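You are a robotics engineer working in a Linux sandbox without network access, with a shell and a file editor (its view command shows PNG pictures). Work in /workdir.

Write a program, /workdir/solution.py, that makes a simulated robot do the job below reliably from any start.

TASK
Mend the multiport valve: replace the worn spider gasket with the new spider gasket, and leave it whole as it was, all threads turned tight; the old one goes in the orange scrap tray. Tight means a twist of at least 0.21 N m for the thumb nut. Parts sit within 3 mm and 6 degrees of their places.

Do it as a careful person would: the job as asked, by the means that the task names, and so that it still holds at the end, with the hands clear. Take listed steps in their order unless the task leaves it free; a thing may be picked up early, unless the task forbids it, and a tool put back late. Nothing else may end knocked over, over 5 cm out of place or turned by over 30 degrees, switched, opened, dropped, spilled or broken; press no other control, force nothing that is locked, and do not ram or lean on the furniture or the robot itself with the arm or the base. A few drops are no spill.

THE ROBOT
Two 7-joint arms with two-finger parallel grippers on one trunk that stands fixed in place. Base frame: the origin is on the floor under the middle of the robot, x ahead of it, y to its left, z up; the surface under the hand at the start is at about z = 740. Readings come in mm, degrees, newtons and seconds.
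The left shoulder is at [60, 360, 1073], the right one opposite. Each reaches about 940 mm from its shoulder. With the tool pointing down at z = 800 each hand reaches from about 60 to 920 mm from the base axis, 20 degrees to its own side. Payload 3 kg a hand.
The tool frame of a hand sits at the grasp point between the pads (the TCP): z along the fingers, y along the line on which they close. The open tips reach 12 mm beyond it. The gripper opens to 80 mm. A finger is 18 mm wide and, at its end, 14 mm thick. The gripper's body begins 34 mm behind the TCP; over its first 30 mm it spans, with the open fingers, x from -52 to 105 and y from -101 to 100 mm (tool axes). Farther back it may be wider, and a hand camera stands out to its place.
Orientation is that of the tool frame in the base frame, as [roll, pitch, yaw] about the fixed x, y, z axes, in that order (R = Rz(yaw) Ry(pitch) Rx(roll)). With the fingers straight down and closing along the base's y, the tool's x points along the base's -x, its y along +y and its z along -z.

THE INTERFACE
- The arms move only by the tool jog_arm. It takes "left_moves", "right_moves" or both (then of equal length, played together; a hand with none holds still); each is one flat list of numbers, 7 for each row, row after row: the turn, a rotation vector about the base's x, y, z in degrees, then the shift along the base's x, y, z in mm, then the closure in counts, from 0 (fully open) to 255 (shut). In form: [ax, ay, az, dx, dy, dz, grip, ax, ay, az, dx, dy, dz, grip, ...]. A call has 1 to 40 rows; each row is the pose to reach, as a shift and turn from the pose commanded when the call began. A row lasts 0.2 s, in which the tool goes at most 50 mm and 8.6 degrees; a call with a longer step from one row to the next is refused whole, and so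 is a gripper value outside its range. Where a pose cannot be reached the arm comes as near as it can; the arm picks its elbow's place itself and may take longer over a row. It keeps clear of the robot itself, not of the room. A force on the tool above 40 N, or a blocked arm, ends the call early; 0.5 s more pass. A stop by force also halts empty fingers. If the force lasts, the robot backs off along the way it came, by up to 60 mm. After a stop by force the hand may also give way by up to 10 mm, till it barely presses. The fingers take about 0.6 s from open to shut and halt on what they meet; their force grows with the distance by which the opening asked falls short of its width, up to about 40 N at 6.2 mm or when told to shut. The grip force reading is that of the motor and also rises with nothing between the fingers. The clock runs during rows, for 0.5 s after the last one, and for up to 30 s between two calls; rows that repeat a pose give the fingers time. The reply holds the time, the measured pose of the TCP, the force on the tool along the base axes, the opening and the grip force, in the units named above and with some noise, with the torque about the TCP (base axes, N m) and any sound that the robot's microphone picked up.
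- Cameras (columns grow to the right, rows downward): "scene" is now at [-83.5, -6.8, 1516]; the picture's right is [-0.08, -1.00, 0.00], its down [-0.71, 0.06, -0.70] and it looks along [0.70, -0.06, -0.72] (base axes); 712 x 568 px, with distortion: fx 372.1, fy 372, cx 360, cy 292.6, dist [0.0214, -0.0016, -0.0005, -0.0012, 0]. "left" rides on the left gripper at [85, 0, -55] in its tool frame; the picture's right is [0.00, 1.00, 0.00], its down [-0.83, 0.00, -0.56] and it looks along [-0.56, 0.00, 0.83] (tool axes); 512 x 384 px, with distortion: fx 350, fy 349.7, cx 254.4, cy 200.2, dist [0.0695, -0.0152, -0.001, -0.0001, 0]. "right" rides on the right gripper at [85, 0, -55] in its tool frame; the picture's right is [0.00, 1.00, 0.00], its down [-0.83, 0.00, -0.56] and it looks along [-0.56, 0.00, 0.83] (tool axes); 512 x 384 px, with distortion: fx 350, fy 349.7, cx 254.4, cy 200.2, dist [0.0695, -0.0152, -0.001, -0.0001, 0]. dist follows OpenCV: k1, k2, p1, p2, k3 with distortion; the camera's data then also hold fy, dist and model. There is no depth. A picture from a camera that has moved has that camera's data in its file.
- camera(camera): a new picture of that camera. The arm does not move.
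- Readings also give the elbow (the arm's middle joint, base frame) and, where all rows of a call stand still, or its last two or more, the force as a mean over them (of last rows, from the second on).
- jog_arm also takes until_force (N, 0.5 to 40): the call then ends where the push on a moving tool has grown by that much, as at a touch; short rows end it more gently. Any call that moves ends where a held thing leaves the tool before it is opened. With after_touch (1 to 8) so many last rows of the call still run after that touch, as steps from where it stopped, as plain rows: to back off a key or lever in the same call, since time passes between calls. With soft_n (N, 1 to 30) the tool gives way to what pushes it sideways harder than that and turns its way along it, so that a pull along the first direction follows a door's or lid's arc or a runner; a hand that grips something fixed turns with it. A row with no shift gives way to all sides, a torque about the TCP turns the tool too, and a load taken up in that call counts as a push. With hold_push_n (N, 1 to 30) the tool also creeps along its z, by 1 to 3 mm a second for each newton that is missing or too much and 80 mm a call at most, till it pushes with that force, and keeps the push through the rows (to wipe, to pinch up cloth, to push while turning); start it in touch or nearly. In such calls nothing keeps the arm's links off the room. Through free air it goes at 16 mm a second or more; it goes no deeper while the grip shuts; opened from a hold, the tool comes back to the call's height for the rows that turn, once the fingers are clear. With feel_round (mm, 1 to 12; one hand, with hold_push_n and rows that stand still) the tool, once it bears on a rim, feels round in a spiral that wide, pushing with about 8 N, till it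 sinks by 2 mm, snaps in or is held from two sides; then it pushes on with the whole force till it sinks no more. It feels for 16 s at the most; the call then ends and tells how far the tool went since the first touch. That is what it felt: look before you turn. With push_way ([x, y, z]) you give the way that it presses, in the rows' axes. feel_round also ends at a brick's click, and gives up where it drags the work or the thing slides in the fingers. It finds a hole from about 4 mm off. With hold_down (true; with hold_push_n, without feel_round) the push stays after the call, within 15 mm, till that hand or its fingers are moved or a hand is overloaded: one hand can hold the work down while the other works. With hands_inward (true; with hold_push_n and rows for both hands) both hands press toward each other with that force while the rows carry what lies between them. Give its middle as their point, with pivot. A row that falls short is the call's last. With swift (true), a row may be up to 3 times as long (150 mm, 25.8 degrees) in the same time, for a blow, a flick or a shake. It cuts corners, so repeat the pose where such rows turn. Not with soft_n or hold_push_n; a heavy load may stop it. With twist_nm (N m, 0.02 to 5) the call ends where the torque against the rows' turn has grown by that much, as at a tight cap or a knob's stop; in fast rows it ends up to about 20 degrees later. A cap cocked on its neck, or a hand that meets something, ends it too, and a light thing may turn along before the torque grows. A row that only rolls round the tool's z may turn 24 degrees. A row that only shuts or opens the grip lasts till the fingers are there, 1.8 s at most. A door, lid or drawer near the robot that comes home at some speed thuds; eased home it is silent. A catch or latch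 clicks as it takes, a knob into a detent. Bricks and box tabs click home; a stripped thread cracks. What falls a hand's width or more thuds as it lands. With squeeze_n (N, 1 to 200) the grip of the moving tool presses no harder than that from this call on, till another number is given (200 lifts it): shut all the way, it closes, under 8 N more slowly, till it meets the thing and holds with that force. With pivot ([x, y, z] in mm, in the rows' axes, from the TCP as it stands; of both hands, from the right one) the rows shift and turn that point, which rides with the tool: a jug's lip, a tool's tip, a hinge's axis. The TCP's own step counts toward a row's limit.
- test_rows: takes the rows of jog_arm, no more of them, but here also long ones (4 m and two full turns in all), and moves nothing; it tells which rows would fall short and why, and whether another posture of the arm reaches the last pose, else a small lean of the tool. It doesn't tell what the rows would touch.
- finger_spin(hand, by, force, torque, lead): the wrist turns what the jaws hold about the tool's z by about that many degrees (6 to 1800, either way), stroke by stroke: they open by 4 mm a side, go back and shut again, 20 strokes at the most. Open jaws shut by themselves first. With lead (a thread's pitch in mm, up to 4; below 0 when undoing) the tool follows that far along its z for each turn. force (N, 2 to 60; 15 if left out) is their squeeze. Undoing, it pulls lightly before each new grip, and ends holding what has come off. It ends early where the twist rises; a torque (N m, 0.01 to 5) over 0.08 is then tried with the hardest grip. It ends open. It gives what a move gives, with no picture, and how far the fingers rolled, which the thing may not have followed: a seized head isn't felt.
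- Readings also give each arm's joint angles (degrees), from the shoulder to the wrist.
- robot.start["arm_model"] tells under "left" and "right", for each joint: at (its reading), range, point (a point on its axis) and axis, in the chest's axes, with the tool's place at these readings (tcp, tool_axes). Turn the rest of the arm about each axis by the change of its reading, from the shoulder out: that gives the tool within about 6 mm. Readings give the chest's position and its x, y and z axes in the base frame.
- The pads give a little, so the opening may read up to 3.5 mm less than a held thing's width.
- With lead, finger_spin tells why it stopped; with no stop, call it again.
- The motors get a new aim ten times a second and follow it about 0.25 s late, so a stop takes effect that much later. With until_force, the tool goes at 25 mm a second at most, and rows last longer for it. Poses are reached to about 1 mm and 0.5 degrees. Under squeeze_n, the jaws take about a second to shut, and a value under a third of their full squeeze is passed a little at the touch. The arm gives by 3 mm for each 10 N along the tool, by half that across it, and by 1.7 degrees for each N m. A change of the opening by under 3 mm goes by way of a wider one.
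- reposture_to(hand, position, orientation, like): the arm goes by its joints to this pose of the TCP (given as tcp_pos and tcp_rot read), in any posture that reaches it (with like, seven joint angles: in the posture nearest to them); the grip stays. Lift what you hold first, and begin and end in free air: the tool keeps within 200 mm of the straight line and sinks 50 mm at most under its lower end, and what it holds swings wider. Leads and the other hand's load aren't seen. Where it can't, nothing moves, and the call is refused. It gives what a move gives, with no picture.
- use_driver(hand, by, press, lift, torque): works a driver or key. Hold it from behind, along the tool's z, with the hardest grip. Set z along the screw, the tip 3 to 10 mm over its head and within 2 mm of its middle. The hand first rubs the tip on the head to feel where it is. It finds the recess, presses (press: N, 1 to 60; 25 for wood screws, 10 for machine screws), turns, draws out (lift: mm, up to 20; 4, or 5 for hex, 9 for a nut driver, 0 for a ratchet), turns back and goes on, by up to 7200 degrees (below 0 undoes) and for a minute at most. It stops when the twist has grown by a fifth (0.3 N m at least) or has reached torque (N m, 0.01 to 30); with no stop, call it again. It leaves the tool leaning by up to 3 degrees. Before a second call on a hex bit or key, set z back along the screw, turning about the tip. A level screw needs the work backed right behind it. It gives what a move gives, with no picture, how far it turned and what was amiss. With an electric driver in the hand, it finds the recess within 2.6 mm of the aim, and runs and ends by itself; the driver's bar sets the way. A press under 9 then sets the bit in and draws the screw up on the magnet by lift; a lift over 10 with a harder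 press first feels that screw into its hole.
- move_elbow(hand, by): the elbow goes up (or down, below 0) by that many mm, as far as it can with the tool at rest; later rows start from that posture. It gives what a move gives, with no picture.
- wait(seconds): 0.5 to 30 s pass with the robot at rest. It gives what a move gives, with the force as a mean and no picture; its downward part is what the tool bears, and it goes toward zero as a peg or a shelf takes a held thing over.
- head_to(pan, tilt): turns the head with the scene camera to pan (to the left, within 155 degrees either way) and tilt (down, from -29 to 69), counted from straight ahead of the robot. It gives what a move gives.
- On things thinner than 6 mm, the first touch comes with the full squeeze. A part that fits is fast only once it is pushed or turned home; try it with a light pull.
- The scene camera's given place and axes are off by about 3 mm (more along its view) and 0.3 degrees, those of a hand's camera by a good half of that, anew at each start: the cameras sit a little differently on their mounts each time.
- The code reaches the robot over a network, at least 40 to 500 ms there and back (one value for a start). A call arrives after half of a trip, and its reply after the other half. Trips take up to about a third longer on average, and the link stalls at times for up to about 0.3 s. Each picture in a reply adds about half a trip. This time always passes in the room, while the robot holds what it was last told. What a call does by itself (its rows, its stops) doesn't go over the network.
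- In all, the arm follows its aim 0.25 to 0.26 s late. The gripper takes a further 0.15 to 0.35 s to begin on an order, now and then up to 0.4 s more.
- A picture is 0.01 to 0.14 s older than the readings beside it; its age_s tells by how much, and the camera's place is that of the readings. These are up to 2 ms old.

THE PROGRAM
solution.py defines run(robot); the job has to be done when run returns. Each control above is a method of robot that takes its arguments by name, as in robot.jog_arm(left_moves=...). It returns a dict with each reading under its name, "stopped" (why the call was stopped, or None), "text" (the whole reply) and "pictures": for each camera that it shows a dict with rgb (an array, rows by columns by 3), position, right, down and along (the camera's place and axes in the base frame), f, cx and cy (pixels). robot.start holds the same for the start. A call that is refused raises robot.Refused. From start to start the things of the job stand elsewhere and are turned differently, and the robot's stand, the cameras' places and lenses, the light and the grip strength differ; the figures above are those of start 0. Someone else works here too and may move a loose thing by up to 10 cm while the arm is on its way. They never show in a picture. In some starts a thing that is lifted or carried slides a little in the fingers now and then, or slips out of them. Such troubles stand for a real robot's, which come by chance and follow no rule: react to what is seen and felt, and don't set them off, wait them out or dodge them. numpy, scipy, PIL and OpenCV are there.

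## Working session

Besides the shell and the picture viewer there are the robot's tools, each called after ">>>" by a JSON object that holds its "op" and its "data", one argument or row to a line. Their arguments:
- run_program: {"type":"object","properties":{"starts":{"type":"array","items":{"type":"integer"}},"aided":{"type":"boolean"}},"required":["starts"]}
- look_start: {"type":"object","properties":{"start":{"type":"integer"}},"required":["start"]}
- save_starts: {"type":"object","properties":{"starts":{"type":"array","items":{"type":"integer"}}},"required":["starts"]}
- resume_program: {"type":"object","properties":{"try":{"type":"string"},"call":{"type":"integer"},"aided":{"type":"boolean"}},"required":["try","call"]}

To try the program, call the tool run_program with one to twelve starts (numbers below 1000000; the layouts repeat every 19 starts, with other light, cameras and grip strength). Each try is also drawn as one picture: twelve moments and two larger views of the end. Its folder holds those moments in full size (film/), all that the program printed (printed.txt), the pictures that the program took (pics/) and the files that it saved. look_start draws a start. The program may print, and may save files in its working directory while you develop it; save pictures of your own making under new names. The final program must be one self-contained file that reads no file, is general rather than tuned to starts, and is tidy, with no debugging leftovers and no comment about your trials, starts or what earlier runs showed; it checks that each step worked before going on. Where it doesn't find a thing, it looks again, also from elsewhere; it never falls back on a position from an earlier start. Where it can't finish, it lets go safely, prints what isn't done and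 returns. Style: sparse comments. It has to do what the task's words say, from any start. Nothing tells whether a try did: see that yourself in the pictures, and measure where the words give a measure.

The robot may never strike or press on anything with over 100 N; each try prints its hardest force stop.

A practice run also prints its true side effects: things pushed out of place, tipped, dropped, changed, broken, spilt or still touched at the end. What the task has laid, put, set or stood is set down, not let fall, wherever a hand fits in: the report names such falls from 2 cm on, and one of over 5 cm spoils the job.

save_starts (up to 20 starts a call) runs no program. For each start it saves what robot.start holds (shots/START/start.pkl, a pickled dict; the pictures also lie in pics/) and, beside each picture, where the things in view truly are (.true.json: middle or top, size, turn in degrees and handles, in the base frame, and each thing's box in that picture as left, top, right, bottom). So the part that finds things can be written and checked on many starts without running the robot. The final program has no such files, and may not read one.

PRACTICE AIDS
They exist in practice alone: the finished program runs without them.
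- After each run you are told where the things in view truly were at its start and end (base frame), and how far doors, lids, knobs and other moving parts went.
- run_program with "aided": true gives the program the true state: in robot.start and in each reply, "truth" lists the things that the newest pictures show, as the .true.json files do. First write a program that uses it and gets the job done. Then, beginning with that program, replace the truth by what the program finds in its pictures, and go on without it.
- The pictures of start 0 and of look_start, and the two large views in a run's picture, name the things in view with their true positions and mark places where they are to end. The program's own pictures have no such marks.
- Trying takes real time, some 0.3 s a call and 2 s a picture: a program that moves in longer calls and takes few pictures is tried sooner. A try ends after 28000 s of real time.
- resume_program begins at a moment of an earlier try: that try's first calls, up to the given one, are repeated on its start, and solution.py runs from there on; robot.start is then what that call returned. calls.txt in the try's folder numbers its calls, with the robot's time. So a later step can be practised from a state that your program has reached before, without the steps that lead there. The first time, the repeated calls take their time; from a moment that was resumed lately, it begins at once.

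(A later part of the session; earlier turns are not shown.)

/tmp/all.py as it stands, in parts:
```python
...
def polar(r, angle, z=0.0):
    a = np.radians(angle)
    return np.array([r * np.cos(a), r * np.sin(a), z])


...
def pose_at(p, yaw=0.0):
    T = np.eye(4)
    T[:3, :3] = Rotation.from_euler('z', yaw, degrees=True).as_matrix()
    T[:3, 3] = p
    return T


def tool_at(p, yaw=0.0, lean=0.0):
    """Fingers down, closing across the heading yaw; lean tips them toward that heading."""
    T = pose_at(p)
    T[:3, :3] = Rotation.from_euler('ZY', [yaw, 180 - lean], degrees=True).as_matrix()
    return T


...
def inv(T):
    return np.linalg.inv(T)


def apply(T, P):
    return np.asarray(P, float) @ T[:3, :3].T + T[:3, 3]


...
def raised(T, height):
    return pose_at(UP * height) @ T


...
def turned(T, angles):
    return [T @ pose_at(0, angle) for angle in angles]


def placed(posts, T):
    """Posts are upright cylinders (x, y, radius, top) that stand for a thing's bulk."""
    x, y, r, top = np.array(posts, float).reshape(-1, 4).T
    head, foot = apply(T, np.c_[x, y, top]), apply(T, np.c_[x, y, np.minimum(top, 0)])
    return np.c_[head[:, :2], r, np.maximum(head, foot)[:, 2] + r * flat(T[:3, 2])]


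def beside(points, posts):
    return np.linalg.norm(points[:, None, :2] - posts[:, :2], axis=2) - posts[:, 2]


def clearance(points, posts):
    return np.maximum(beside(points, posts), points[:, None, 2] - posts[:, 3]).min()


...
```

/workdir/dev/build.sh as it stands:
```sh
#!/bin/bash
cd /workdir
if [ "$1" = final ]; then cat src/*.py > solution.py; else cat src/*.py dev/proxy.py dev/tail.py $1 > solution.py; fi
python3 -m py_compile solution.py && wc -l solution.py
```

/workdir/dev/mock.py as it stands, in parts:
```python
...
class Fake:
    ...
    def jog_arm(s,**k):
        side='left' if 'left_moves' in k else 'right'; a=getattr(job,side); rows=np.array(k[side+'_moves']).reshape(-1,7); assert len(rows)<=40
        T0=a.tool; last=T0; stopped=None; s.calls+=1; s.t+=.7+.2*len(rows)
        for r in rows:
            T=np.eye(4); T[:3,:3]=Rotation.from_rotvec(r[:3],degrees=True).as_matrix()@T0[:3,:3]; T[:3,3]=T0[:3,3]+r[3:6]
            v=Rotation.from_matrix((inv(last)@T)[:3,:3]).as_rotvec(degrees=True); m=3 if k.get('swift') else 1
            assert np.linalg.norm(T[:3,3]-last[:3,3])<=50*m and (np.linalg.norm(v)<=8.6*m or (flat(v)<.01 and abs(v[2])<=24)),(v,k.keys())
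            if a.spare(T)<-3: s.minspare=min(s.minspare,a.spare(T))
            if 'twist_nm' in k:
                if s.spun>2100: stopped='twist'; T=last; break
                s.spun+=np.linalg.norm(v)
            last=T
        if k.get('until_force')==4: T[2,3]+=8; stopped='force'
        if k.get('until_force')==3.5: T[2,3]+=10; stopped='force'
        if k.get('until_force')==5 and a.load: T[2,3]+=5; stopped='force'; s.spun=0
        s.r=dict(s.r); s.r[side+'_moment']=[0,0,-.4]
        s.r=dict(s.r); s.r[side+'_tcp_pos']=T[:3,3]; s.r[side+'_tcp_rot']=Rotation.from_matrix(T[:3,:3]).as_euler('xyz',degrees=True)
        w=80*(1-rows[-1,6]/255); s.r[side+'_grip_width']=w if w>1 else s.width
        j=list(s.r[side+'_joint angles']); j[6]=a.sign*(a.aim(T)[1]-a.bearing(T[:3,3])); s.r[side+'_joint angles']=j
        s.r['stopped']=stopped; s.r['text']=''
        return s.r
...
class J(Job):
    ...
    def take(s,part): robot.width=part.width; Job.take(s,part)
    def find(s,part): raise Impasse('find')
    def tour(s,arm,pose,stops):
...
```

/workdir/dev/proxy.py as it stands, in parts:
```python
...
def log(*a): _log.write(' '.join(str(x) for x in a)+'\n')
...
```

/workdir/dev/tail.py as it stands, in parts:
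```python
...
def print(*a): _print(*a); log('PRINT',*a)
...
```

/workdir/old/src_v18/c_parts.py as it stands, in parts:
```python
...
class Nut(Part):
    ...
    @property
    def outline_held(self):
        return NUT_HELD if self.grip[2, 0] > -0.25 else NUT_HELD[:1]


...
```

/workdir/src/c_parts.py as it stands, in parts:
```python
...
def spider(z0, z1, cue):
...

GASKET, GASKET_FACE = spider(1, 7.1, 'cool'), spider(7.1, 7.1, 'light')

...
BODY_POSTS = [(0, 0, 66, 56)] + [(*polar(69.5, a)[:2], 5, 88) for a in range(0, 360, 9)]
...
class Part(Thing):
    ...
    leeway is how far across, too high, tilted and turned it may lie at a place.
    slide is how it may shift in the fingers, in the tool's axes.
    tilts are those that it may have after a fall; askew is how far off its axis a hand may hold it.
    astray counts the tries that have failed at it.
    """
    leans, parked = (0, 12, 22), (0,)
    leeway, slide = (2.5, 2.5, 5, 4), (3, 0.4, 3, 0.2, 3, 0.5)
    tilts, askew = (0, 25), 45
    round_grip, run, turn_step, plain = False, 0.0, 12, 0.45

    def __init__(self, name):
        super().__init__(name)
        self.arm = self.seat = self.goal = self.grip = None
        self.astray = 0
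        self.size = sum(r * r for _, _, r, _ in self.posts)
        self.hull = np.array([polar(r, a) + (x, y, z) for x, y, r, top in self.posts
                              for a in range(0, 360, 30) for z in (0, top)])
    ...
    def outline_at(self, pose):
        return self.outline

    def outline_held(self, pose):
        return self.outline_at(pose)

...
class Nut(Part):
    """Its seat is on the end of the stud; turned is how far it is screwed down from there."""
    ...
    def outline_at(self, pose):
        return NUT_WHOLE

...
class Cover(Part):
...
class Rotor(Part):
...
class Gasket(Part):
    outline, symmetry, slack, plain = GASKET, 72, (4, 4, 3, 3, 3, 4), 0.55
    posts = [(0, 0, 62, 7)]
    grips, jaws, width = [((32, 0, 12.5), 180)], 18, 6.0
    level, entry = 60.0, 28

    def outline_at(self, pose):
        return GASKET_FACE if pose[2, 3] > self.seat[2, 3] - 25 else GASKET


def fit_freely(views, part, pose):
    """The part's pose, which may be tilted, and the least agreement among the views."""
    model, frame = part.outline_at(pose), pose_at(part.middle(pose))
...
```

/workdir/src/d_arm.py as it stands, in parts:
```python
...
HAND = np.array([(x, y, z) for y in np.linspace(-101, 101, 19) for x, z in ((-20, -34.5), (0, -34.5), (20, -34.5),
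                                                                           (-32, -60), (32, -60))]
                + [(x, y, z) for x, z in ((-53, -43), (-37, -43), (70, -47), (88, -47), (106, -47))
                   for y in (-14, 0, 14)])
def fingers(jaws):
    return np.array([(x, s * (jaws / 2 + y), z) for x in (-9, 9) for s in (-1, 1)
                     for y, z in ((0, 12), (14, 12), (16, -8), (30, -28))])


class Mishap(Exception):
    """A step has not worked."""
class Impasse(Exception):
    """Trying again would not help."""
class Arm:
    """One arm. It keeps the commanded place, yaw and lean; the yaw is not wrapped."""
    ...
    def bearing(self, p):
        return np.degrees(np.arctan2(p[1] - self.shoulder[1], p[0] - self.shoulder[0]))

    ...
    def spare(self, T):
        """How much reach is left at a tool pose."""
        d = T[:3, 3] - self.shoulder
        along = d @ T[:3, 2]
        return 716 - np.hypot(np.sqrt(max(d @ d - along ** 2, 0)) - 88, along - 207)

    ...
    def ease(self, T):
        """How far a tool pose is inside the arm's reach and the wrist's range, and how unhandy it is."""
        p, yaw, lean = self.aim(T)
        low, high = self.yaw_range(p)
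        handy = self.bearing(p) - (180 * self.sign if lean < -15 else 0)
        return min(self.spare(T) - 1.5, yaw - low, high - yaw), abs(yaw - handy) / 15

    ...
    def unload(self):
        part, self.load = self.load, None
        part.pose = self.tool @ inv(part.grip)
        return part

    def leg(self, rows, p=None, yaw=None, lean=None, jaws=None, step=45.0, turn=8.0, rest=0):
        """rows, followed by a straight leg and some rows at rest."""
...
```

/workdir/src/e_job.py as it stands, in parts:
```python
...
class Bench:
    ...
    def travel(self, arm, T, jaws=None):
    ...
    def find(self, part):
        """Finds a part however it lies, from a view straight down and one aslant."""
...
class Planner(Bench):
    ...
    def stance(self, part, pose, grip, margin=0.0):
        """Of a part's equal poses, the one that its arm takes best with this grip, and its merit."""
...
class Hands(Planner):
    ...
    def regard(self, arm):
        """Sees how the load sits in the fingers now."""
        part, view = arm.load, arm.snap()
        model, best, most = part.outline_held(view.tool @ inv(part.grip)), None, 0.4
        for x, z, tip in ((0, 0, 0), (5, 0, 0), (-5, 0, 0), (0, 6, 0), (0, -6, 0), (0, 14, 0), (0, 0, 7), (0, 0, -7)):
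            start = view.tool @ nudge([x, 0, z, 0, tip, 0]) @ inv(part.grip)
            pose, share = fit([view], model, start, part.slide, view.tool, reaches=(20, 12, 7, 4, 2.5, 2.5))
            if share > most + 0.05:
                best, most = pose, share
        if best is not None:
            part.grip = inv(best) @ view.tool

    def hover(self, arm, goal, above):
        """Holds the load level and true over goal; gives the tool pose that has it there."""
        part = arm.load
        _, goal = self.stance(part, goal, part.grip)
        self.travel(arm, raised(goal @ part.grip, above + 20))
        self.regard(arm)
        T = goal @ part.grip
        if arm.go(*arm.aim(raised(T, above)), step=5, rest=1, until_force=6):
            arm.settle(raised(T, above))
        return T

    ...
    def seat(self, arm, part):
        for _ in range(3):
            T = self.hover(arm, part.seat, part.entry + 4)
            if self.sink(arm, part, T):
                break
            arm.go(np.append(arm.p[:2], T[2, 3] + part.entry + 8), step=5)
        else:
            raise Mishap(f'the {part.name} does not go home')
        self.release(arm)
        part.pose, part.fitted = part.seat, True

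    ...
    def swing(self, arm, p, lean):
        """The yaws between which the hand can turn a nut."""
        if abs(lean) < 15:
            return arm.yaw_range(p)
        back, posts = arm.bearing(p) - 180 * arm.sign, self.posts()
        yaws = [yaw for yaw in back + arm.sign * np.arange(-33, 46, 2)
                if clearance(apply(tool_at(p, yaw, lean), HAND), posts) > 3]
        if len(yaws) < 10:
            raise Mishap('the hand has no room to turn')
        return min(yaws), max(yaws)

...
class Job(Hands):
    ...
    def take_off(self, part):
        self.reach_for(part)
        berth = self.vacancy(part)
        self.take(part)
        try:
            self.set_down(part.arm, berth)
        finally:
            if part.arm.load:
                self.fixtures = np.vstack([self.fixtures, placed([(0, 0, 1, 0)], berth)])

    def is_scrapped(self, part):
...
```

```bash
cd /workdir && cat > dev/w12.py <<'E'
import sys; sys.argv=['x']
exec(open('/workdir/dev/mock.py').read())
robot=Fake(5); job=Job(robot)
for V,side in (((780,40),'left'),((780,-60),'right'),((780,-110),'right'),((730,40),'left'),((730,-110),'right'),((680,-10),'right')):
    arm=getattr(job,side); valve=pose_at((*V,740))
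    posts=np.vstack([placed(BODY_POSTS,valve),placed(Cover.posts,raised(valve,88)),placed(Rotor.posts,raised(valve,67))]+[placed(Nut.posts,valve@pose_at(polar(92,a,103))) for a in (125,-125)])
    p=apply(valve,(92,0,127)); back=arm.bearing(p)-180*arm.sign
    print(V,'vertical spare',arm.spare(tool_at(p,0,0)).round(1),'bearing',arm.bearing(p).round(1))
    ds=np.arange(-45,56,10)
    print('       ',ds)
    for lean in (-30,-35,-40):
        Ts=[tool_at(p,back+arm.sign*d,lean) for d in ds]
        print(lean,'spare',np.array([arm.spare(T) for T in Ts]).round(),'clear',np.array([clearance(apply(T,HAND),posts) for T in Ts]).round())
E
python3 dev/w12.py; grep -A24 -m1 '== unscrew thumb nut 1' runs/022_start5/log.txt | cut -c1-170
```

```text
(780, 40) vertical spare -68.8 bearing -21.5
        [-45 -35 -25 -15  -5   5  15  25  35  45  55]
-30 spare [ -6.   4.  12.  17.  19.  19.  17.  12.   4.  -6. -18.] clear [-3.  7. 12. 12.  9.  3.  3.  3.  3.  6. 12.]
-35 spare [  2.  13.  21.  26.  28.  28.  26.  21.  13.   2. -12.] clear [-4.  6.  7.  7.  9.  2.  2.  2.  1.  6.  8.]
-40 spare [ 8. 20. 28. 33. 35. 35. 33. 28. 20.  8. -7.] clear [-4.  3.  1.  2.  9.  1.  1.  2.  0.  6.  6.]
(780, -60) vertical spare -61.6 bearing 20.3
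        [-45 -35 -25 -15  -5   5  15  25  35  45  55]
-30 spare [  2.  11.  19.  24.  26.  26.  24.  19.  11.   2. -11.] clear [-3.  9. 12. 12.  8.  3.  3.  3.  3.  7. 12.]
-35 spare [ 9. 20. 28. 33. 35. 35. 33. 28. 20.  9. -5.] clear [-3.  7.  7.  7.  7.  1.  2.  2.  1.  7.  7.]
-40 spare [15. 27. 35. 40. 42. 42. 40. 35. 27. 15. -0.] clear [-4.  2.  1.  3.  7.  1.  2.  2.  1.  7.  4.]
(780, -110) vertical spare -45.6 bearing 17.1
        [-45 -35 -25 -15  -5   5  15  25  35  45  55]
-30 spare [17. 27. 35. 40. 42. 42. 40. 35. 27. 17.  5.] clear [-0. 12. 12. 12.  5.  3.  3.  3.  3. 10. 12.]
-35 spare [25. 36. 44. 49. 51. 51. 49. 44. 36. 25. 11.] clear [-2.  7.  7.  9.  5.  1.  2.  1.  2. 10.  7.]
-40 spare [31. 43. 51. 56. 58. 58. 56. 51. 43. 31. 16.] clear [-3.  1.  1.  6.  5.  0.  2.  1.  2.  9.  1.]
(730, 40) vertical spare -22.5 bearing -22.8
        [-45 -35 -25 -15  -5   5  15  25  35  45  55]
-30 spare [41. 50. 58. 63. 65. 65. 63. 58. 50. 41. 28.] clear [-4.  5. 12. 12. 10.  3.  3.  3.  3.  5. 12.]
-35 spare [48. 59. 67. 72. 74. 74. 72. 67. 59. 48. 34.] clear [-4.  4.  7.  7. 10.  2.  1.  2.  1.  5.  9.]
-40 spare [54. 66. 74. 79. 81. 81. 79. 74. 66. 54. 39.] clear [-4.  3.  1.  1.  9.  2.  1.  2.  0.  5.  6.]
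(730, -110) vertical spare 2.0 bearing 18.2
        [-45 -35 -25 -15  -5   5  15  25  35  45  55]
-30 spare [65. 75. 82. 87. 89. 89. 87. 82. 75. 65. 52.] clear [-1. 12. 12. 12.  6.  3.  3.  3.  3.  9. 12.]
-35 spare [72. 83. 91. 96. 98. 98. 96. 91. 83. 72. 58.] clear [-3.  7.  7.  8.  6.  1.  2.  1.  2.  9.  7.]
-40 spare [ 78.  90.  98. 103. 105. 105. 103.  98.  90.  78.  63.] clear [-4.  1.  1.  6.  6.  0.  2.  1.  2.  9.  2.]
(680, -10) vertical spare 10.6 bearing 26.2
        [-45 -35 -25 -15  -5   5  15  25  35  45  55]
-30 spare [73. 83. 91. 96. 98. 98. 96. 91. 83. 73. 61.] clear [-3.  1. 12. 12. 12.  5.  3.  3.  3.  3. 11.]
-35 spare [ 81.  92.  99. 104. 107. 107. 104.  99.  92.  81.  67.] clear [-2. -1.  7.  7.  9.  4.  1.  2.  1.  3. 11.]
-40 spare [ 87.  98. 107. 112. 114. 114. 112. 107.  98.  87.  71.] clear [-1. -2.  1.  1.  7.  4.  0.  2.  1.  3.  9.]
== unscrew thumb nut 1
#46 127.7 jog left_mo=10,swift=True p[871.9 39.8 867.2] r[-179.9 -29.9 19.7] F[0.9 3.8 0.8] Mz0.01 w28.8 g37.6 j7 -120.6
     >> left hand out of reach, approached as far as the arm can: row 10 (row 10: the arm is stretched; short by 1.0 mm and 3.0 degrees)
#47 131.6 jog left_mo=13,swift=True p[872.8 40.0 867.6] r[-179.9 -30.2 20.7] F[23.7 -4.2 0.1] Mz-0.01 w28.3 g37.9 j7 -120.1
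     >> left hand out of reach, approached as far as the arm can: row 13 (row 13: the arm is stretched; short by 0.0 mm and 3.0 degrees)
#48 136.4 jog left_mo=13,swift=True p[873.1 40.0 869.2] r[179.9 -30.2 21.1] F[24.5 -3.8 -0.2] Mz0.0 w29.2 g38.2 j7 -119.4
#49 141.4 jog left_mo=13,swift=True p[871.2 39.5 868.1] r[179.8 -29.9 21.1] F[16.5 -4.5 1.1] Mz0.03 w28.4 g37.6 j7 -117.8
#50 146.1 jog left_mo=13,swift=True p[871.3 39.6 867.7] r[179.8 -29.8 21.0] F[23.0 -7.5 0.6] Mz-0.02 w28.5 g38.3 j7 -117.0
#51 150.3 jog left_mo=13,swift=True p[871.2 39.5 868.1] r[179.8 -29.9 20.9] F[18.7 -6.3 -0.2] Mz-0.07 w28.7 g37.7 j7 -116.1
#52 155.0 jog left_mo=13,swift=True p[871.0 39.2 867.3] r[179.8 -29.8 21.0] F[13.8 -2.1 -0.2] Mz-0.01 w29.2 g37.9 j7 -117.0
#53 159.2 jog left_mo=13,swift=True p[871.6 39.6 868.8] r[179.7 -29.9 21.0] F[17.6 -2.7 0.1] Mz-0.03 w28.2 g38.5 j7 -117.7
#54 163.5 jog left_mo=13,swift=True p[870.8 39.3 867.5] r[180.0 -29.8 21.0] F[17.5 -4.2 -0.2] Mz-0.07 w28.4 g37.7 j7 -117.3
#55 167.6 jog left_mo=13,swift=True p[871.3 39.5 867.7] r[-179.9 -30.1 21.1] F[20.2 -3.7 0.2] Mz-0.05 w29.2 g37.8 j7 -116.8
#56 171.8 jog left_mo=13,swift=True p[871.4 39.5 868.3] r[180.0 -30.0 20.9] F[18.9 -3.9 -0.4] Mz0.01 w28.4 g37.7 j7 -116.9
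#57 176.3 jog left_mo=13,swift=True p[871.3 39.5 868.0] r[179.9 -29.9 21.1] F[16.5 -5.1 0.8] Mz-0.02 w28.8 g38.1 j7 -117.9
#58 180.8 jog left_mo=13,swift=True p[871.1 39.5 869.0] r[180.0 -29.9 21.1] F[14.2 -2.9 0.1] Mz-0.02 w28.9 g37.7 j7 -117.6
#59 185.2 jog left_mo=13,swift=True p[871.0 39.4 867.7] r[-180.0 -30.0 20.9] F[13.3 -3.5 0.6] Mz-0.04 w28.4 g37.8 j7 -117.8
#60 189.8 jog left_mo=13,swift=True p[870.6 39.1 868.5] r[-180.0 -30.0 21.2] F[11.4 -3.2 0.4] Mz-0.06 w28.3 g37.3 j7 -116.4
#61 194.4 jog left_mo=13,swift=True p[871.6 39.4 868.9] r[179.9 -30.0 21.0] F[19.7 -3.7 0.2] Mz-0.04 w28.2 g38.1 j7 -117.9
#62 199.0 jog left_mo=13,swift=True p[871.8 39.6 867.9] r[179.8 -29.9 21.2] F[20.5 -4.8 -0.4] Mz0.0 w28.8 g38.2 j7 -117.8
#63 203.3 jog left_mo=13,swift=True p[871.0 39.2 867.9] r[-179.9 -30.0 21.0] F[22.2 -8.3 0.6] Mz-0.01 w28.6 g38.2 j7 -116.4
#64 207.5 jog left_mo=13,swift=True p[871.0 39.3 869.1] r[179.8 -29.9 21.1] F[4.9 0.4 0.3] Mz-0.03 w28.6 g38.3 j7 -118.0
#65 211.9 jog left_mo=13,swift=True p[871.3 39.5 868.2] r[-180.0 -30.0 20.9] F[16.6 -5.3 0.9] Mz-0.01 w28.8 g38.2 j7 -117.4
#66 216.8 jog left_mo=13,swift=True p[871.6 39.5 867.3] r[179.8 -30.1 21.3] F[25.8 -6.1 -3.7] Mz-0.04 w28.4 g37.8 j7 -116.4
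#67 221.2 jog left_mo=13,swift=True p[871.2 39.3 869.8] r[179.8 -29.7 21.0] F[11.1 -1.4 1.6] Mz-0.02 w28.4 g38.4 j7 -118.1
```

```bash
cd /workdir && python3 - <<'E'
p='src/c_parts.py'; s=open(p).read()
s=s.replace("GASKET, GASKET_FACE = spider(1, 7.1, 'cool'), spider(7.1, 7.1, 'light')","GASKET, GASKET_FACE, GASKET_HELD = spider(1, 7.1, 'cool'), spider(7.1, 7.1, 'light'), spider(1, 7.1, 'dim')")
s=s.replace("""        return GASKET_FACE if pose[2, 3] > self.seat[2, 3] - 25 else GASKET
""","""        return GASKET_FACE if pose[2, 3] > self.seat[2, 3] - 25 else GASKET

    def outline_held(self):
        return GASKET_HELD
""")
s=s.replace("""    def outline_held(self, pose):
        return self.outline_at(pose)""","""    def outline_held(self):
        return self.outline""").replace("def outline_held(self, pose)","def outline_held(self)")
s=s.replace("round_grip, run, turn_step, plain = False, 0.0, 12, 0.45","round_grip, run, turn_step, plain, aside = False, 0.0, 12, 0.45, 0")
s=s.replace("    level, entry = 60.0, 28\n","    level, entry, aside = 60.0, 28, 170\n")
open(p,'w').write(s)
p='src/d_arm.py'; s=open(p).read()
s=s.replace("""        return min(self.spare(T) - 1.5, yaw - low, high - yaw), abs(yaw - handy) / 15""","""        spare = self.spare(T)
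        return min(spare - 1.5, yaw - low, high - yaw), abs(yaw - handy) / 15 + 2 * max(0, 12 - spare)""")
open(p,'w').write(s)
p='src/e_job.py'; s=open(p).read()
s=s.replace("""        model, best, most = part.outline_held(view.tool @ inv(part.grip)), None, 0.4
""","""        model, best, most = part.outline_held(), None, 0.25
""").replace("if share > most + 0.05:","if share > most + 0.2:")
s=s.replace('''    def hover(self, arm, goal, above):
        """Holds the load level and true over goal; gives the tool pose that has it there."""
        part = arm.load
        _, goal = self.stance(part, goal, part.grip)
        self.travel(arm, raised(goal @ part.grip, above + 20))
        self.regard(arm)
        T = goal @ part.grip
''','''    def hover(self, arm, goal, above, aside=0):
        """Holds the load level and true over goal; gives the tool pose that has it there."""
        part = arm.load
        _, goal = self.stance(part, goal, part.grip)
        self.travel(arm, pose_at((0, aside * arm.sign, above + 20)) @ goal @ part.grip)
        self.regard(arm)
        T = goal @ part.grip
        if aside:
            self.travel(arm, raised(T, above + 20))
''')
s=s.replace("T = self.hover(arm, part.seat, part.entry + 4)","T = self.hover(arm, part.seat, part.entry + 4, part.aside)")
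s=s.replace("""        yaws = [yaw for yaw in back + arm.sign * np.arange(-33, 46, 2)
                if clearance(apply(tool_at(p, yaw, lean), HAND), posts) > 3]
""","""        poses = {yaw: tool_at(p, yaw, lean) for yaw in back + arm.sign * np.arange(-33, 46, 2)}
        yaws = [yaw for yaw, T in poses.items() if clearance(apply(T, HAND), posts) > 3 and arm.spare(T) > 6]
""")
s=s.replace("""        finally:
            if part.arm.load:
                self.fixtures = np.vstack([self.fixtures, placed([(0, 0, 1, 0)], berth)])
""","""        except Mishap:
            if part.arm.load:
                self.fixtures = np.vstack([self.fixtures, placed([(0, 0, 20, 20)], berth)])
            raise
""")
open(p,'w').write(s)
p='dev/mock.py'; s=open(p).read()
s=s.replace("[0,0,-.4]","[0,0,.4]").replace("    def find(s,part): raise Impasse('find')","    def find(s,part): pass")
open(p,'w').write(s)
E
grep -n 'entry is\|aside' src/c_parts.py; grep -c 'out of reach' runs/021_start2/log.txt; timeout 550 python3 dev/mock.py 0 2 4 5 7 12 14 17
```

```text
89:    round_grip, run, turn_step, plain, aside = False, 0.0, 12, 0.45, 0
175:    level, entry, aside = 60.0, 28, 170
0
0 [ 680. -110.] right [1, 4, 3] t 755 calls 245 pics 48 minspare 99 plan s 0.3 handle[-10. 240.] thumb [  90. -190.] thumb [  90. -270.] thumb [ -90. -530.] cover[  70. -600.] rotor[ -30. -200.]
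2 [ 730. -110.] right [1, 4, 3] t 766 calls 245 pics 48 minspare 99 plan s 0.2 handle[-40. 180.] thumb [ -90. -380.] thumb [   0. -650.] thumb [-110.  150.] cover[   0. -240.] rotor[ -50. -540.]
4 [ 780. -110.] right [1, 4, 3] t 917 calls 309 pics 48 minspare 99 plan s 0.4 handle[-100. -170.] <thumb -30> thumb [ -60. -610.] swing 78 thumb [-110. -320.] thumb [-110. -600.] cover[ -50. -450.] rotor[-80. 200.] <worn  12> <thumb -30> <thumb -30> swing 78
5 [780.  40.] left [1, 4, 3] t 952 calls 335 pics 48 minspare 99 plan s 0.3 handle[-30. 660.] <thumb -30> thumb [-110. -150.] swing 58 thumb [-50. 720.] thumb [-110.  340.] cover[-60. 210.] rotor[-70. 570.] <thumb -30> <thumb -30> swing 58
7 [730.  40.] left [1, 4, 3] t 905 calls 306 pics 48 minspare 99 plan s 0.3 handle[ 60. 570.] <thumb -30> thumb [-100. -170.] swing 78 thumb [100. 240.] thumb [  0. 700.] cover[-60. 210.] rotor[-50. 590.] <thumb -30> <thumb -30> swing 78
12 [780. -60.] right [1, 4, 3] t 910 calls 312 pics 48 minspare 99 plan s 0.7 handle[-120. -160.] <thumb -30> thumb [-100.  170.] swing 72 thumb [-130.  110.] thumb [-110. -320.] cover[ -50. -470.] rotor[ -20. -640.] <worn  12> <thumb -30> <thumb -30> swing 72
14 [ 680. -160.] right [1, 4, 3] t 755 calls 245 pics 48 minspare 99 plan s 0.3 handle[-10. 240.] thumb [ 50. 170.] thumb [ -50. -380.] thumb [ 130. -230.] cover[ -40. -240.] rotor[ -50. -520.]
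17 [680.  40.] left [1, 4, 3] t 758 calls 245 pics 48 minspare 99 plan s 0.5 handle[ 70. 210.] thumb [-90. 170.] thumb [ -90. -170.] thumb [ -90. -250.] cover[ 60. 630.] rotor[-80. 570.]
```

```bash
cd /workdir && cat dev/x2.py; grep CHECKPOINT runs/022_start0/log.txt runs/022_start13/log.txt | awk '{print $1,$3,$5}' | paste -sd' '
```

```text
def around(job,arm,h=80):
    for turn in (0,75,-75):
        job.look(arm,apply(job.valve,(0,0,h)),230,turn)
def fumble(job,arm,part,offset,way):
    """release while passing over the valve"""
    above=part.entry+10
    job.hover(arm,pose_at(np.array(way)*170)@part.seat,above,look=False)
    rows=arm.leg([],arm.p-np.array(way)*(170-offset+37),step=30)
    rows[-2:]=[(p,y,l,part.width+14) for p,y,l,_ in rows[-2:]]
    arm.load=None; arm.play(rows+[rows[-1]]*2); part.pose=raised(part.seat,above)
    arm.go(arm.p+UP*40,jaws=60)
def work(job):
    job.prepare(); a=job.main; job.done=0
    around(job,a)
    job.transfer(job.left,job.worn,job.scrap)
    around(job,a)
    job.pick(job.right,job.new,job.new.seat)
    fumble(job,a,job.new,30,(0,-1,0))
    around(job,a)
Job.work=work
runs/022_start0/log.txt:== 0 27 runs/022_start0/log.txt:== 1 40 runs/022_start0/log.txt:== 2 63 runs/022_start0/log.txt:== 3 86 runs/022_start0/log.txt:== 4 108 runs/022_start0/log.txt:== 5 119 runs/022_start0/log.txt:== 6 133 runs/022_start0/log.txt:== 7 153 runs/022_start0/log.txt:== 8 176 runs/022_start0/log.txt:== 9 193 runs/022_start0/log.txt:== 10 211 runs/022_start0/log.txt:== 11 249 runs/022_start0/log.txt:== 12 287 runs/022_start0/log.txt:== 13 327 runs/022_start13/log.txt:== 0 27 runs/022_start13/log.txt:== 1 41 runs/022_start13/log.txt:== 2 85 runs/022_start13/log.txt:== 3 107 runs/022_start13/log.txt:== 4 130 runs/022_start13/log.txt:== 5 143 runs/022_start13/log.txt:==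 6 155 runs/022_start13/log.txt:== 7 174 runs/022_start13/log.txt:== 8 197 runs/022_start13/log.txt:== 9 213 runs/022_start13/log.txt:== 10 230 runs/022_start13/log.txt:== 11 307 runs/022_start13/log.txt:== 12 351 runs/022_start13/log.txt:== 13 388
```

```bash
cd /workdir && cat > dev/w13.py <<'E'
import sys; sys.argv=['x']
exec(open('/workdir/dev/mock.py').read())
robot=Fake(5); job=Job(robot)
for V,side in (((780,40),'right'),((780,-110),'left'),((780,-60),'left'),((680,-160),'left'),((730,-110),'left')):
    arm=getattr(job,side); valve=pose_at((*V,740))
    posts=np.vstack([(0,0,5000,740),placed(BODY_POSTS,valve)])
    print(V,side)
    for lean in (0,6,12,22):
        out=[]
        for P in turned(raised(valve,60),range(0,360,72)):
            T=P@tool_at((32,0,12.5),180,lean)
            around=posts[beside(P[None,:3,3],posts)[0]>0]
            out.append((arm.spare(T),clearance(apply(T,fingers(18)),around),clearance(apply(T,HAND),posts)))
        print(lean,*np.array(out).round())
E
python3 dev/w13.py
```

```text
(780, 40) right
0 [-50.  12.  10.] [-45.  12.  -1.] [-9. 12.  9.] [10. 12.  9.] [-16.  12.  -1.]
6 [-69.  11.  10.] [-61.  11.   0.] [-1. 11. 12.] [30. 11. 12.] [-13.  11.   0.]
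12 [-89.  10.  13.] [-78.  10.   1.] [ 6. 10. 14.] [49. 10. 14.] [-11.  10.   1.]
22 [-123.    7.    7.] [-108.    7.    3.] [15.  7.  7.] [75.  7.  7.] [-9.  7.  3.]
(780, -110) left
0 [-85.  12.  10.] [-50.  12.  -1.] [-26.  12.   9.] [-47.  12.   9.] [-83.  12.  -1.]
6 [-103.   11.   10.] [-46.  11.   0.] [-6. 11. 12.] [-40.  11.  12.] [-100.   11.    0.]
12 [-122.   10.   13.] [-42.  10.   1.] [13. 10. 14.] [-35.  10.  14.] [-118.   10.    1.]
22 [-155.    7.    7.] [-38.   7.   3.] [40.  7.  7.] [-27.   7.   7.] [-149.    7.    3.]
(780, -60) left
0 [-59.  12.  10.] [-25.  12.  -1.] [ 0. 12.  9.] [-19.  12.   9.] [-56.  12.  -1.]
6 [-78.  11.  10.] [-22.  11.   0.] [20. 11. 12.] [-12.  11.  12.] [-72.  11.   0.]
12 [-98.  10.  13.] [-19.  10.   1.] [39. 10. 14.] [-5. 10. 14.] [-89.  10.   1.]
22 [-132.    7.    7.] [-17.   7.   3.] [65.  7.  7.] [4. 7. 7.] [-119.    7.    3.]
(680, -160) left
0 [-32.  12.  10.] [ 4. 12. -1.] [25. 12.  9.] [-0. 12.  9.] [-34.  12.  -1.]
6 [-49.  11.  10.] [11. 11.  0.] [45. 11. 12.] [ 4. 11. 12.] [-53.  11.   0.]
12 [-66.  10.  13.] [17. 10.  1.] [63. 10. 14.] [ 7. 10. 14.] [-72.  10.   1.]
22 [-97.   7.   7.] [25.  7.  3.] [89.  7.  7.] [10.  7.  7.] [-106.    7.    3.]
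(730, -110) left
0 [-43.  12.  10.] [-8. 12. -1.] [16. 12.  9.] [-7. 12.  9.] [-42.  12.  -1.]
6 [-61.  11.  10.] [-3. 11.  0.] [36. 11. 12.] [-1. 11. 12.] [-60.  11.   0.]
12 [-79.  10.  13.] [ 2. 10.  1.] [54. 10. 14.] [ 4. 10. 14.] [-78.  10.   1.]
22 [-112.    7.    7.] [7. 7. 3.] [81.  7.  7.] [10.  7.  7.] [-110.    7.    3.]
```

```bash
cd /workdir && cat > dev/x3.py <<'E'

# practice only: let go of the load now and then, to exercise the recovery
_play=Arm.play; _rng=[]; _dropped={}
RATE=0.012; SEED=1
def _pl(self,rows,**options):
    if not _rng: _rng.append(np.random.default_rng([SEED,int(abs(self.robot.start['left_tcp_pos'][0])*10)]))
    rng=_rng[0]; part=self.load
    if part and 'hold_push_n' not in options and _dropped.get(part.name,0)<2 and rng.random()<RATE*len(rows):
        k=int(rng.integers(len(rows))); _dropped[part.name]=_dropped.get(part.name,0)+1
        log('** FUMBLE',part.name,'row',k,'of',len(rows),'at',rows[min(k+2,len(rows)-1)][0],options)
        cut=rows[:k]+[(p,y,l,part.width+7) for p,y,l,_ in rows[k:k+3]]
        rows=cut+[cut[-1]]*3+[(*cut[-1][:3],0)]*2
        self.load=None
        ok=_play(self,rows,**options)
        if not ok: _play(self,self.leg([],jaws=0,rest=2))
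        self.load=part
        if self.opening<0.5*part.width: raise Mishap(f'the {self.unload().name} has slipped out')
        log('** still held'); return _play(self,rows[-1:],**options) and ok
    return _play(self,rows,**options)
Arm.play=_pl
E
python3 - <<'E'
p='/workdir/dev/x3.py'; s=open(p).read()
s=s.replace("        rows=cut+[cut[-1]]*3","        rest=rows[k+3:] or rows[-1:]; rows=cut+[cut[-1]]*3").replace("return _play(self,rows[-1:],**options) and ok","return ok and _play(self,rest,**options)")
open(p,'w').write(s)
E
dev/build.sh dev/x3.py
```

```text
1553 solution.py
```

>>> {"op": "run_program", "data": {
  "starts": [1,6,9,14],
  "aided": true
}}

```text
start 1: the program crashed; ended at 649 s after 195 calls; force stops 0; side effects: none; picture: runs/023_start1/film.png
truly, at the start (base frame, mm): new spider gasket middle [686.0, -444.0, 763.0], turned -90.0 degrees; valve cover middle [696.0, -60.0, 851.0], turned -90.0 degrees; valve handle middle [644.0, -60.0, 887.0], turned -90.0 degrees; thumb nut middle [772.0, -60.0, 853.0], turned -90.0 degrees; thumb nut middle [627.0, 15.0, 853.0], turned -90.0 degrees; thumb nut middle [627.0, -136.0, 853.0], turned -90.0 degrees; scrap top [700.0, 340.0, 744.0], turned -90.0 degrees; gasket board middle [686.0, -444.0, 750.0], turned -90.0 degrees; orange scrap tray middle [700.0, 340.0, 752.0], turned -90.0 degrees
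truly, at the end (base frame, mm): new spider gasket middle [686.0, -444.0, 763.0], turned -90.0 degrees; valve rotor middle [794.0, -200.0, 787.0], turned -79.0 degrees; coil spring middle [795.0, -200.0, 769.0], turned -50.0 degrees; valve cover middle [757.0, -670.0, 763.0], turned -90.0 degrees; valve handle middle [615.0, -268.0, 752.0], turned -46.0 degrees; thumb nut middle [589.0, 110.0, 757.0], turned 105.0 degrees; thumb nut middle [581.0, 187.0, 757.0], turned 75.0 degrees; thumb nut middle [649.0, 148.0, 757.0], turned 136.0 degrees; worn spider gasket middle [681.0, -60.0, 804.0], turned -90.0 degrees; scrap top [700.0, 340.0, 744.0], turned -90.0 degrees; leaflet middle [985.0, -120.0, 873.0], turned -76.0 degrees; gasket board middle [686.0, -444.0, 750.0], turned -90.0 degrees
Trouble: the thumb nut 2 has slipped out.
Trouble: the cover has slipped out.
Trouble: the cover has slipped out.
Trouble: the rotor has slipped out.
Trouble: the rotor is no longer where it was.
Traceback (most recent call last):
  File "solution.py", line 1505, in run
    try: _run(_robot[0])
         ~~~~^^^^^^^^^^^
  File "solution.py", line 1407, in run
    job.work()
    ~~~~~~~~^^
  File "solution.py", line 1400, in work
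    self.persist(8, self.attempt, *self.steps[0])
    ~~~~~~~~~~~~^^^^^^^^^^^^^^^^^^^^^^^^^^^^^^^^^
  File "solution.py", line 1527, in _pe
    return _persist(s,tries,action,*a)
  File "solution.py", line 1387, in persist
    return action(*arguments)
  File "solution.py", line 1377, in attempt
    self.rescue(part)
    ~~~~~~~~~~~^^^^^^
  File "solution.py", line 1467, in g
    try: r=f(self,*a,**k)
           ~^^^^^^^^^^^^^
  File "solution.py", line 1293, in rescue
    option = self.first_reached(arm, self.pickups(arm, part))
  File "solution.py", line 1467, in g
    try: r=f(self,*a,**k)
           ~^^^^^^^^^^^^^
  File "solution.py", line 1018, in first_reached
    for option in sorted(options, key=lambda option: -option[0])[:20]:
                  ~~~~~~^^^^^^^^^^^^^^^^^^^^^^^^^^^^^^^^^^^^^^^^
  File "solution.py", line 1030, in pickups
    if abs(exact[2, 1]) > 0.5 or not -56 < lean < 30 or clearance(apply(grip, HAND), part.posts) < 1:
                                                        ~~~~~~~~~^^^^^^^^^^^^^^^^^^^^^^^^^^^^^^^
  File "solution.py", line 98, in clearance
    return np.maximum(beside(points, posts), points[:, None, 2] - posts[:, 3]).min()
                      ~~~~~~^^^^^^^^^^^^^^^
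  File "solution.py", line 94, in beside
    return np.linalg.norm(points[:, None, :2] - posts[:, :2], axis=2) - posts[:, 2]
                                                ~~~~~^^^^^^^
TypeError: list indices must be integers or slices, not tuple

start 6: the program crashed; ended at 1102 s after 386 calls; force stops 1, the hardest at 40 N; side effects: none; picture: runs/023_start6/film.png
truly, at the start (base frame, mm): new spider gasket middle [837.0, -289.0, 763.0], turned -104.0 degrees; valve cover middle [697.0, 40.0, 851.0], turned -90.0 degrees; valve handle middle [644.0, 40.0, 887.0], turned -90.0 degrees; thumb nut middle [772.0, 40.0, 853.0], turned -90.0 degrees; thumb nut middle [627.0, 115.0, 853.0], turned -90.0 degrees; thumb nut middle [627.0, -36.0, 853.0], turned -90.0 degrees; scrap top [700.0, 440.0, 744.0], turned -90.0 degrees; orange scrap tray middle [700.0, 440.0, 752.0], turned -90.0 degrees
truly, at the end (base frame, mm): valve rotor middle [680.0, 39.0, 849.0], turned -90.0 degrees; valve cover middle [696.0, 39.0, 851.0], turned -90.0 degrees; valve handle middle [714.0, 249.0, 752.0], turned -89.0 degrees; thumb nut middle [772.0, 40.0, 853.0], turned 106.0 degrees; thumb nut middle [627.0, 115.0, 853.0], turned 110.0 degrees; thumb nut middle [858.0, 198.0, 753.0], turned -16.0 degrees; worn spider gasket middle [700.0, 441.0, 747.0], turned -18.0 degrees; scrap top [701.0, 439.0, 744.0], turned -90.0 degrees; leaflet middle [987.0, 169.0, 873.0], turned -109.0 degrees; orange scrap tray middle [701.0, 439.0, 752.0], turned -90.0 degrees
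Trouble: the handle has slipped out.
Trouble: the thumb nut 2 has slipped out.
Trouble: the rotor has slipped out.
Trouble: the worn gasket has slipped out.
Trouble: the rotor has slipped out.
Trouble: the thumb nut 3 has slipped out.
Traceback (most recent call last):
  File "solution.py", line 1505, in run
    try: _run(_robot[0])
         ~~~~^^^^^^^^^^^
  File "solution.py", line 1407, in run
    job.work()
    ~~~~~~~~^^
  File "solution.py", line 1400, in work
    self.persist(8, self.attempt, *self.steps[0])
    ~~~~~~~~~~~~^^^^^^^^^^^^^^^^^^^^^^^^^^^^^^^^^
  File "solution.py", line 1527, in _pe
    return _persist(s,tries,action,*a)
  File "solution.py", line 1387, in persist
    return action(*arguments)
  File "solution.py", line 1377, in attempt
    self.rescue(part)
    ~~~~~~~~~~~^^^^^^
  File "solution.py", line 1467, in g
    try: r=f(self,*a,**k)
           ~^^^^^^^^^^^^^
  File "solution.py", line 1293, in rescue
    option = self.first_reached(arm, self.pickups(arm, part))
  File "solution.py", line 1467, in g
    try: r=f(self,*a,**k)
           ~^^^^^^^^^^^^^
  File "solution.py", line 1018, in first_reached
    for option in sorted(options, key=lambda option: -option[0])[:20]:
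                  ~~~~~~^^^^^^^^^^^^^^^^^^^^^^^^^^^^^^^^^^^^^^^^
  File "solution.py", line 1030, in pickups
    if abs(exact[2, 1]) > 0.5 or not -56 < lean < 30 or clearance(apply(grip, HAND), part.posts) < 1:
                                                        ~~~~~~~~~^^^^^^^^^^^^^^^^^^^^^^^^^^^^^^^
  File "solution.py", line 98, in clearance
    return np.maximum(beside(points, posts), points[:, None, 2] - posts[:, 3]).min()
                      ~~~~~~^^^^^^^^^^^^^^^
  File "solution.py", line 94, in beside
    return np.linalg.norm(points[:, None, :2] - posts[:, :2], axis=2) - posts[:, 2]
                                                ~~~~~^^^^^^^
TypeError: list indices must be integers or slices, not tuple

start 9: the program ran to its end; ended at 1304 s after 436 calls; force stops 0; side effects: none; picture: runs/023_start9/film.png
truly, at the start (base frame, mm): new spider gasket middle [811.0, -410.0, 763.0], turned -78.0 degrees; valve cover middle [746.0, -110.0, 851.0], turned -90.0 degrees; valve handle middle [694.0, -110.0, 887.0], turned -90.0 degrees; thumb nut middle [822.0, -110.0, 853.0], turned -90.0 degrees; thumb nut middle [677.0, -35.0, 853.0], turned -90.0 degrees; thumb nut middle [677.0, -186.0, 853.0], turned -90.0 degrees; scrap top [750.0, 290.0, 744.0], turned -90.0 degrees
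truly, at the end (base frame, mm): valve rotor middle [730.0, -111.0, 849.0], turned -89.0 degrees; valve cover middle [746.0, -110.0, 851.0], turned -90.0 degrees; valve handle middle [693.0, -111.0, 888.0], turned -89.0 degrees; thumb nut middle [822.0, -110.0, 853.0], turned 110.0 degrees; thumb nut middle [677.0, -35.0, 853.0], turned 167.0 degrees; thumb nut middle [677.0, -186.0, 853.0], turned 9.0 degrees; worn spider gasket middle [749.0, 289.0, 747.0], turned -90.0 degrees; scrap top [750.0, 290.0, 744.0], turned -90.0 degrees
Trouble: the cover has slipped out.
Trouble: the cover has slipped out.
Trouble: the rotor has slipped out.
Trouble: the cover is no longer where it was.
Trouble: the thumb nut 2 has slipped out.
Trouble: the thumb nut 2 has slipped out.

start 14: the program crashed; ended at 384 s after 111 calls; force stops 0; side effects: none; picture: runs/023_start14/film.png
truly, at the start (base frame, mm): new spider gasket middle [781.0, -551.0, 763.0], turned -54.0 degrees; valve cover middle [696.0, -160.0, 851.0], turned -90.0 degrees; valve handle middle [644.0, -160.0, 887.0], turned -90.0 degrees; thumb nut middle [772.0, -160.0, 853.0], turned -90.0 degrees; thumb nut middle [627.0, -85.0, 853.0], turned -90.0 degrees; thumb nut middle [627.0, -235.0, 853.0], turned -90.0 degrees; scrap top [700.0, 240.0, 744.0], turned -90.0 degrees; orange scrap tray middle [700.0, 240.0, 752.0], turned -90.0 degrees
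truly, at the end (base frame, mm): new spider gasket middle [781.0, -551.0, 763.0], turned -54.0 degrees; valve rotor middle [680.0, -160.0, 849.0], turned -90.0 degrees; valve cover middle [697.0, -160.0, 851.0], turned -90.0 degrees; valve handle middle [644.0, -679.0, 752.0], turned -90.0 degrees; thumb nut middle [619.0, -519.0, 757.0], turned 103.0 degrees; thumb nut middle [799.0, -381.0, 757.0], turned -163.0 degrees; thumb nut middle [627.0, -235.0, 860.0], turned 133.0 degrees; scrap top [700.0, 240.0, 744.0], turned -90.0 degrees; gasket board middle [781.0, -551.0, 750.0], turned -54.0 degrees; leaflet middle [957.0, -123.0, 873.0], turned -95.0 degrees
Trouble: the thumb nut 3 has slipped out.
Traceback (most recent call last):
  File "solution.py", line 1505, in run
    try: _run(_robot[0])
         ~~~~^^^^^^^^^^^
  File "solution.py", line 1407, in run
    job.work()
    ~~~~~~~~^^
  File "solution.py", line 1400, in work
    self.persist(8, self.attempt, *self.steps[0])
    ~~~~~~~~~~~~^^^^^^^^^^^^^^^^^^^^^^^^^^^^^^^^^
  File "solution.py", line 1527, in _pe
    return _persist(s,tries,action,*a)
  File "solution.py", line 1387, in persist
    return action(*arguments)
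  File "solution.py", line 1377, in attempt
    self.rescue(part)
    ~~~~~~~~~~~^^^^^^
  File "solution.py", line 1467, in g
    try: r=f(self,*a,**k)
           ~^^^^^^^^^^^^^
  File "solution.py", line 1293, in rescue
    option = self.first_reached(arm, self.pickups(arm, part))
  File "solution.py", line 1467, in g
    try: r=f(self,*a,**k)
           ~^^^^^^^^^^^^^
  File "solution.py", line 1018, in first_reached
    for option in sorted(options, key=lambda option: -option[0])[:20]:
                  ~~~~~~^^^^^^^^^^^^^^^^^^^^^^^^^^^^^^^^^^^^^^^^
  File "solution.py", line 1030, in pickups
    if abs(exact[2, 1]) > 0.5 or not -56 < lean < 30 or clearance(apply(grip, HAND), part.posts) < 1:
                                                        ~~~~~~~~~^^^^^^^^^^^^^^^^^^^^^^^^^^^^^^^
  File "solution.py", line 98, in clearance
    return np.maximum(beside(points, posts), points[:, None, 2] - posts[:, 3]).min()
                      ~~~~~~^^^^^^^^^^^^^^^
  File "solution.py", line 94, in beside
    return np.linalg.norm(points[:, None, :2] - posts[:, :2], axis=2) - posts[:, 2]
                                                ~~~~~^^^^^^^
TypeError: list indices must be integers or slices, not tuple
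```

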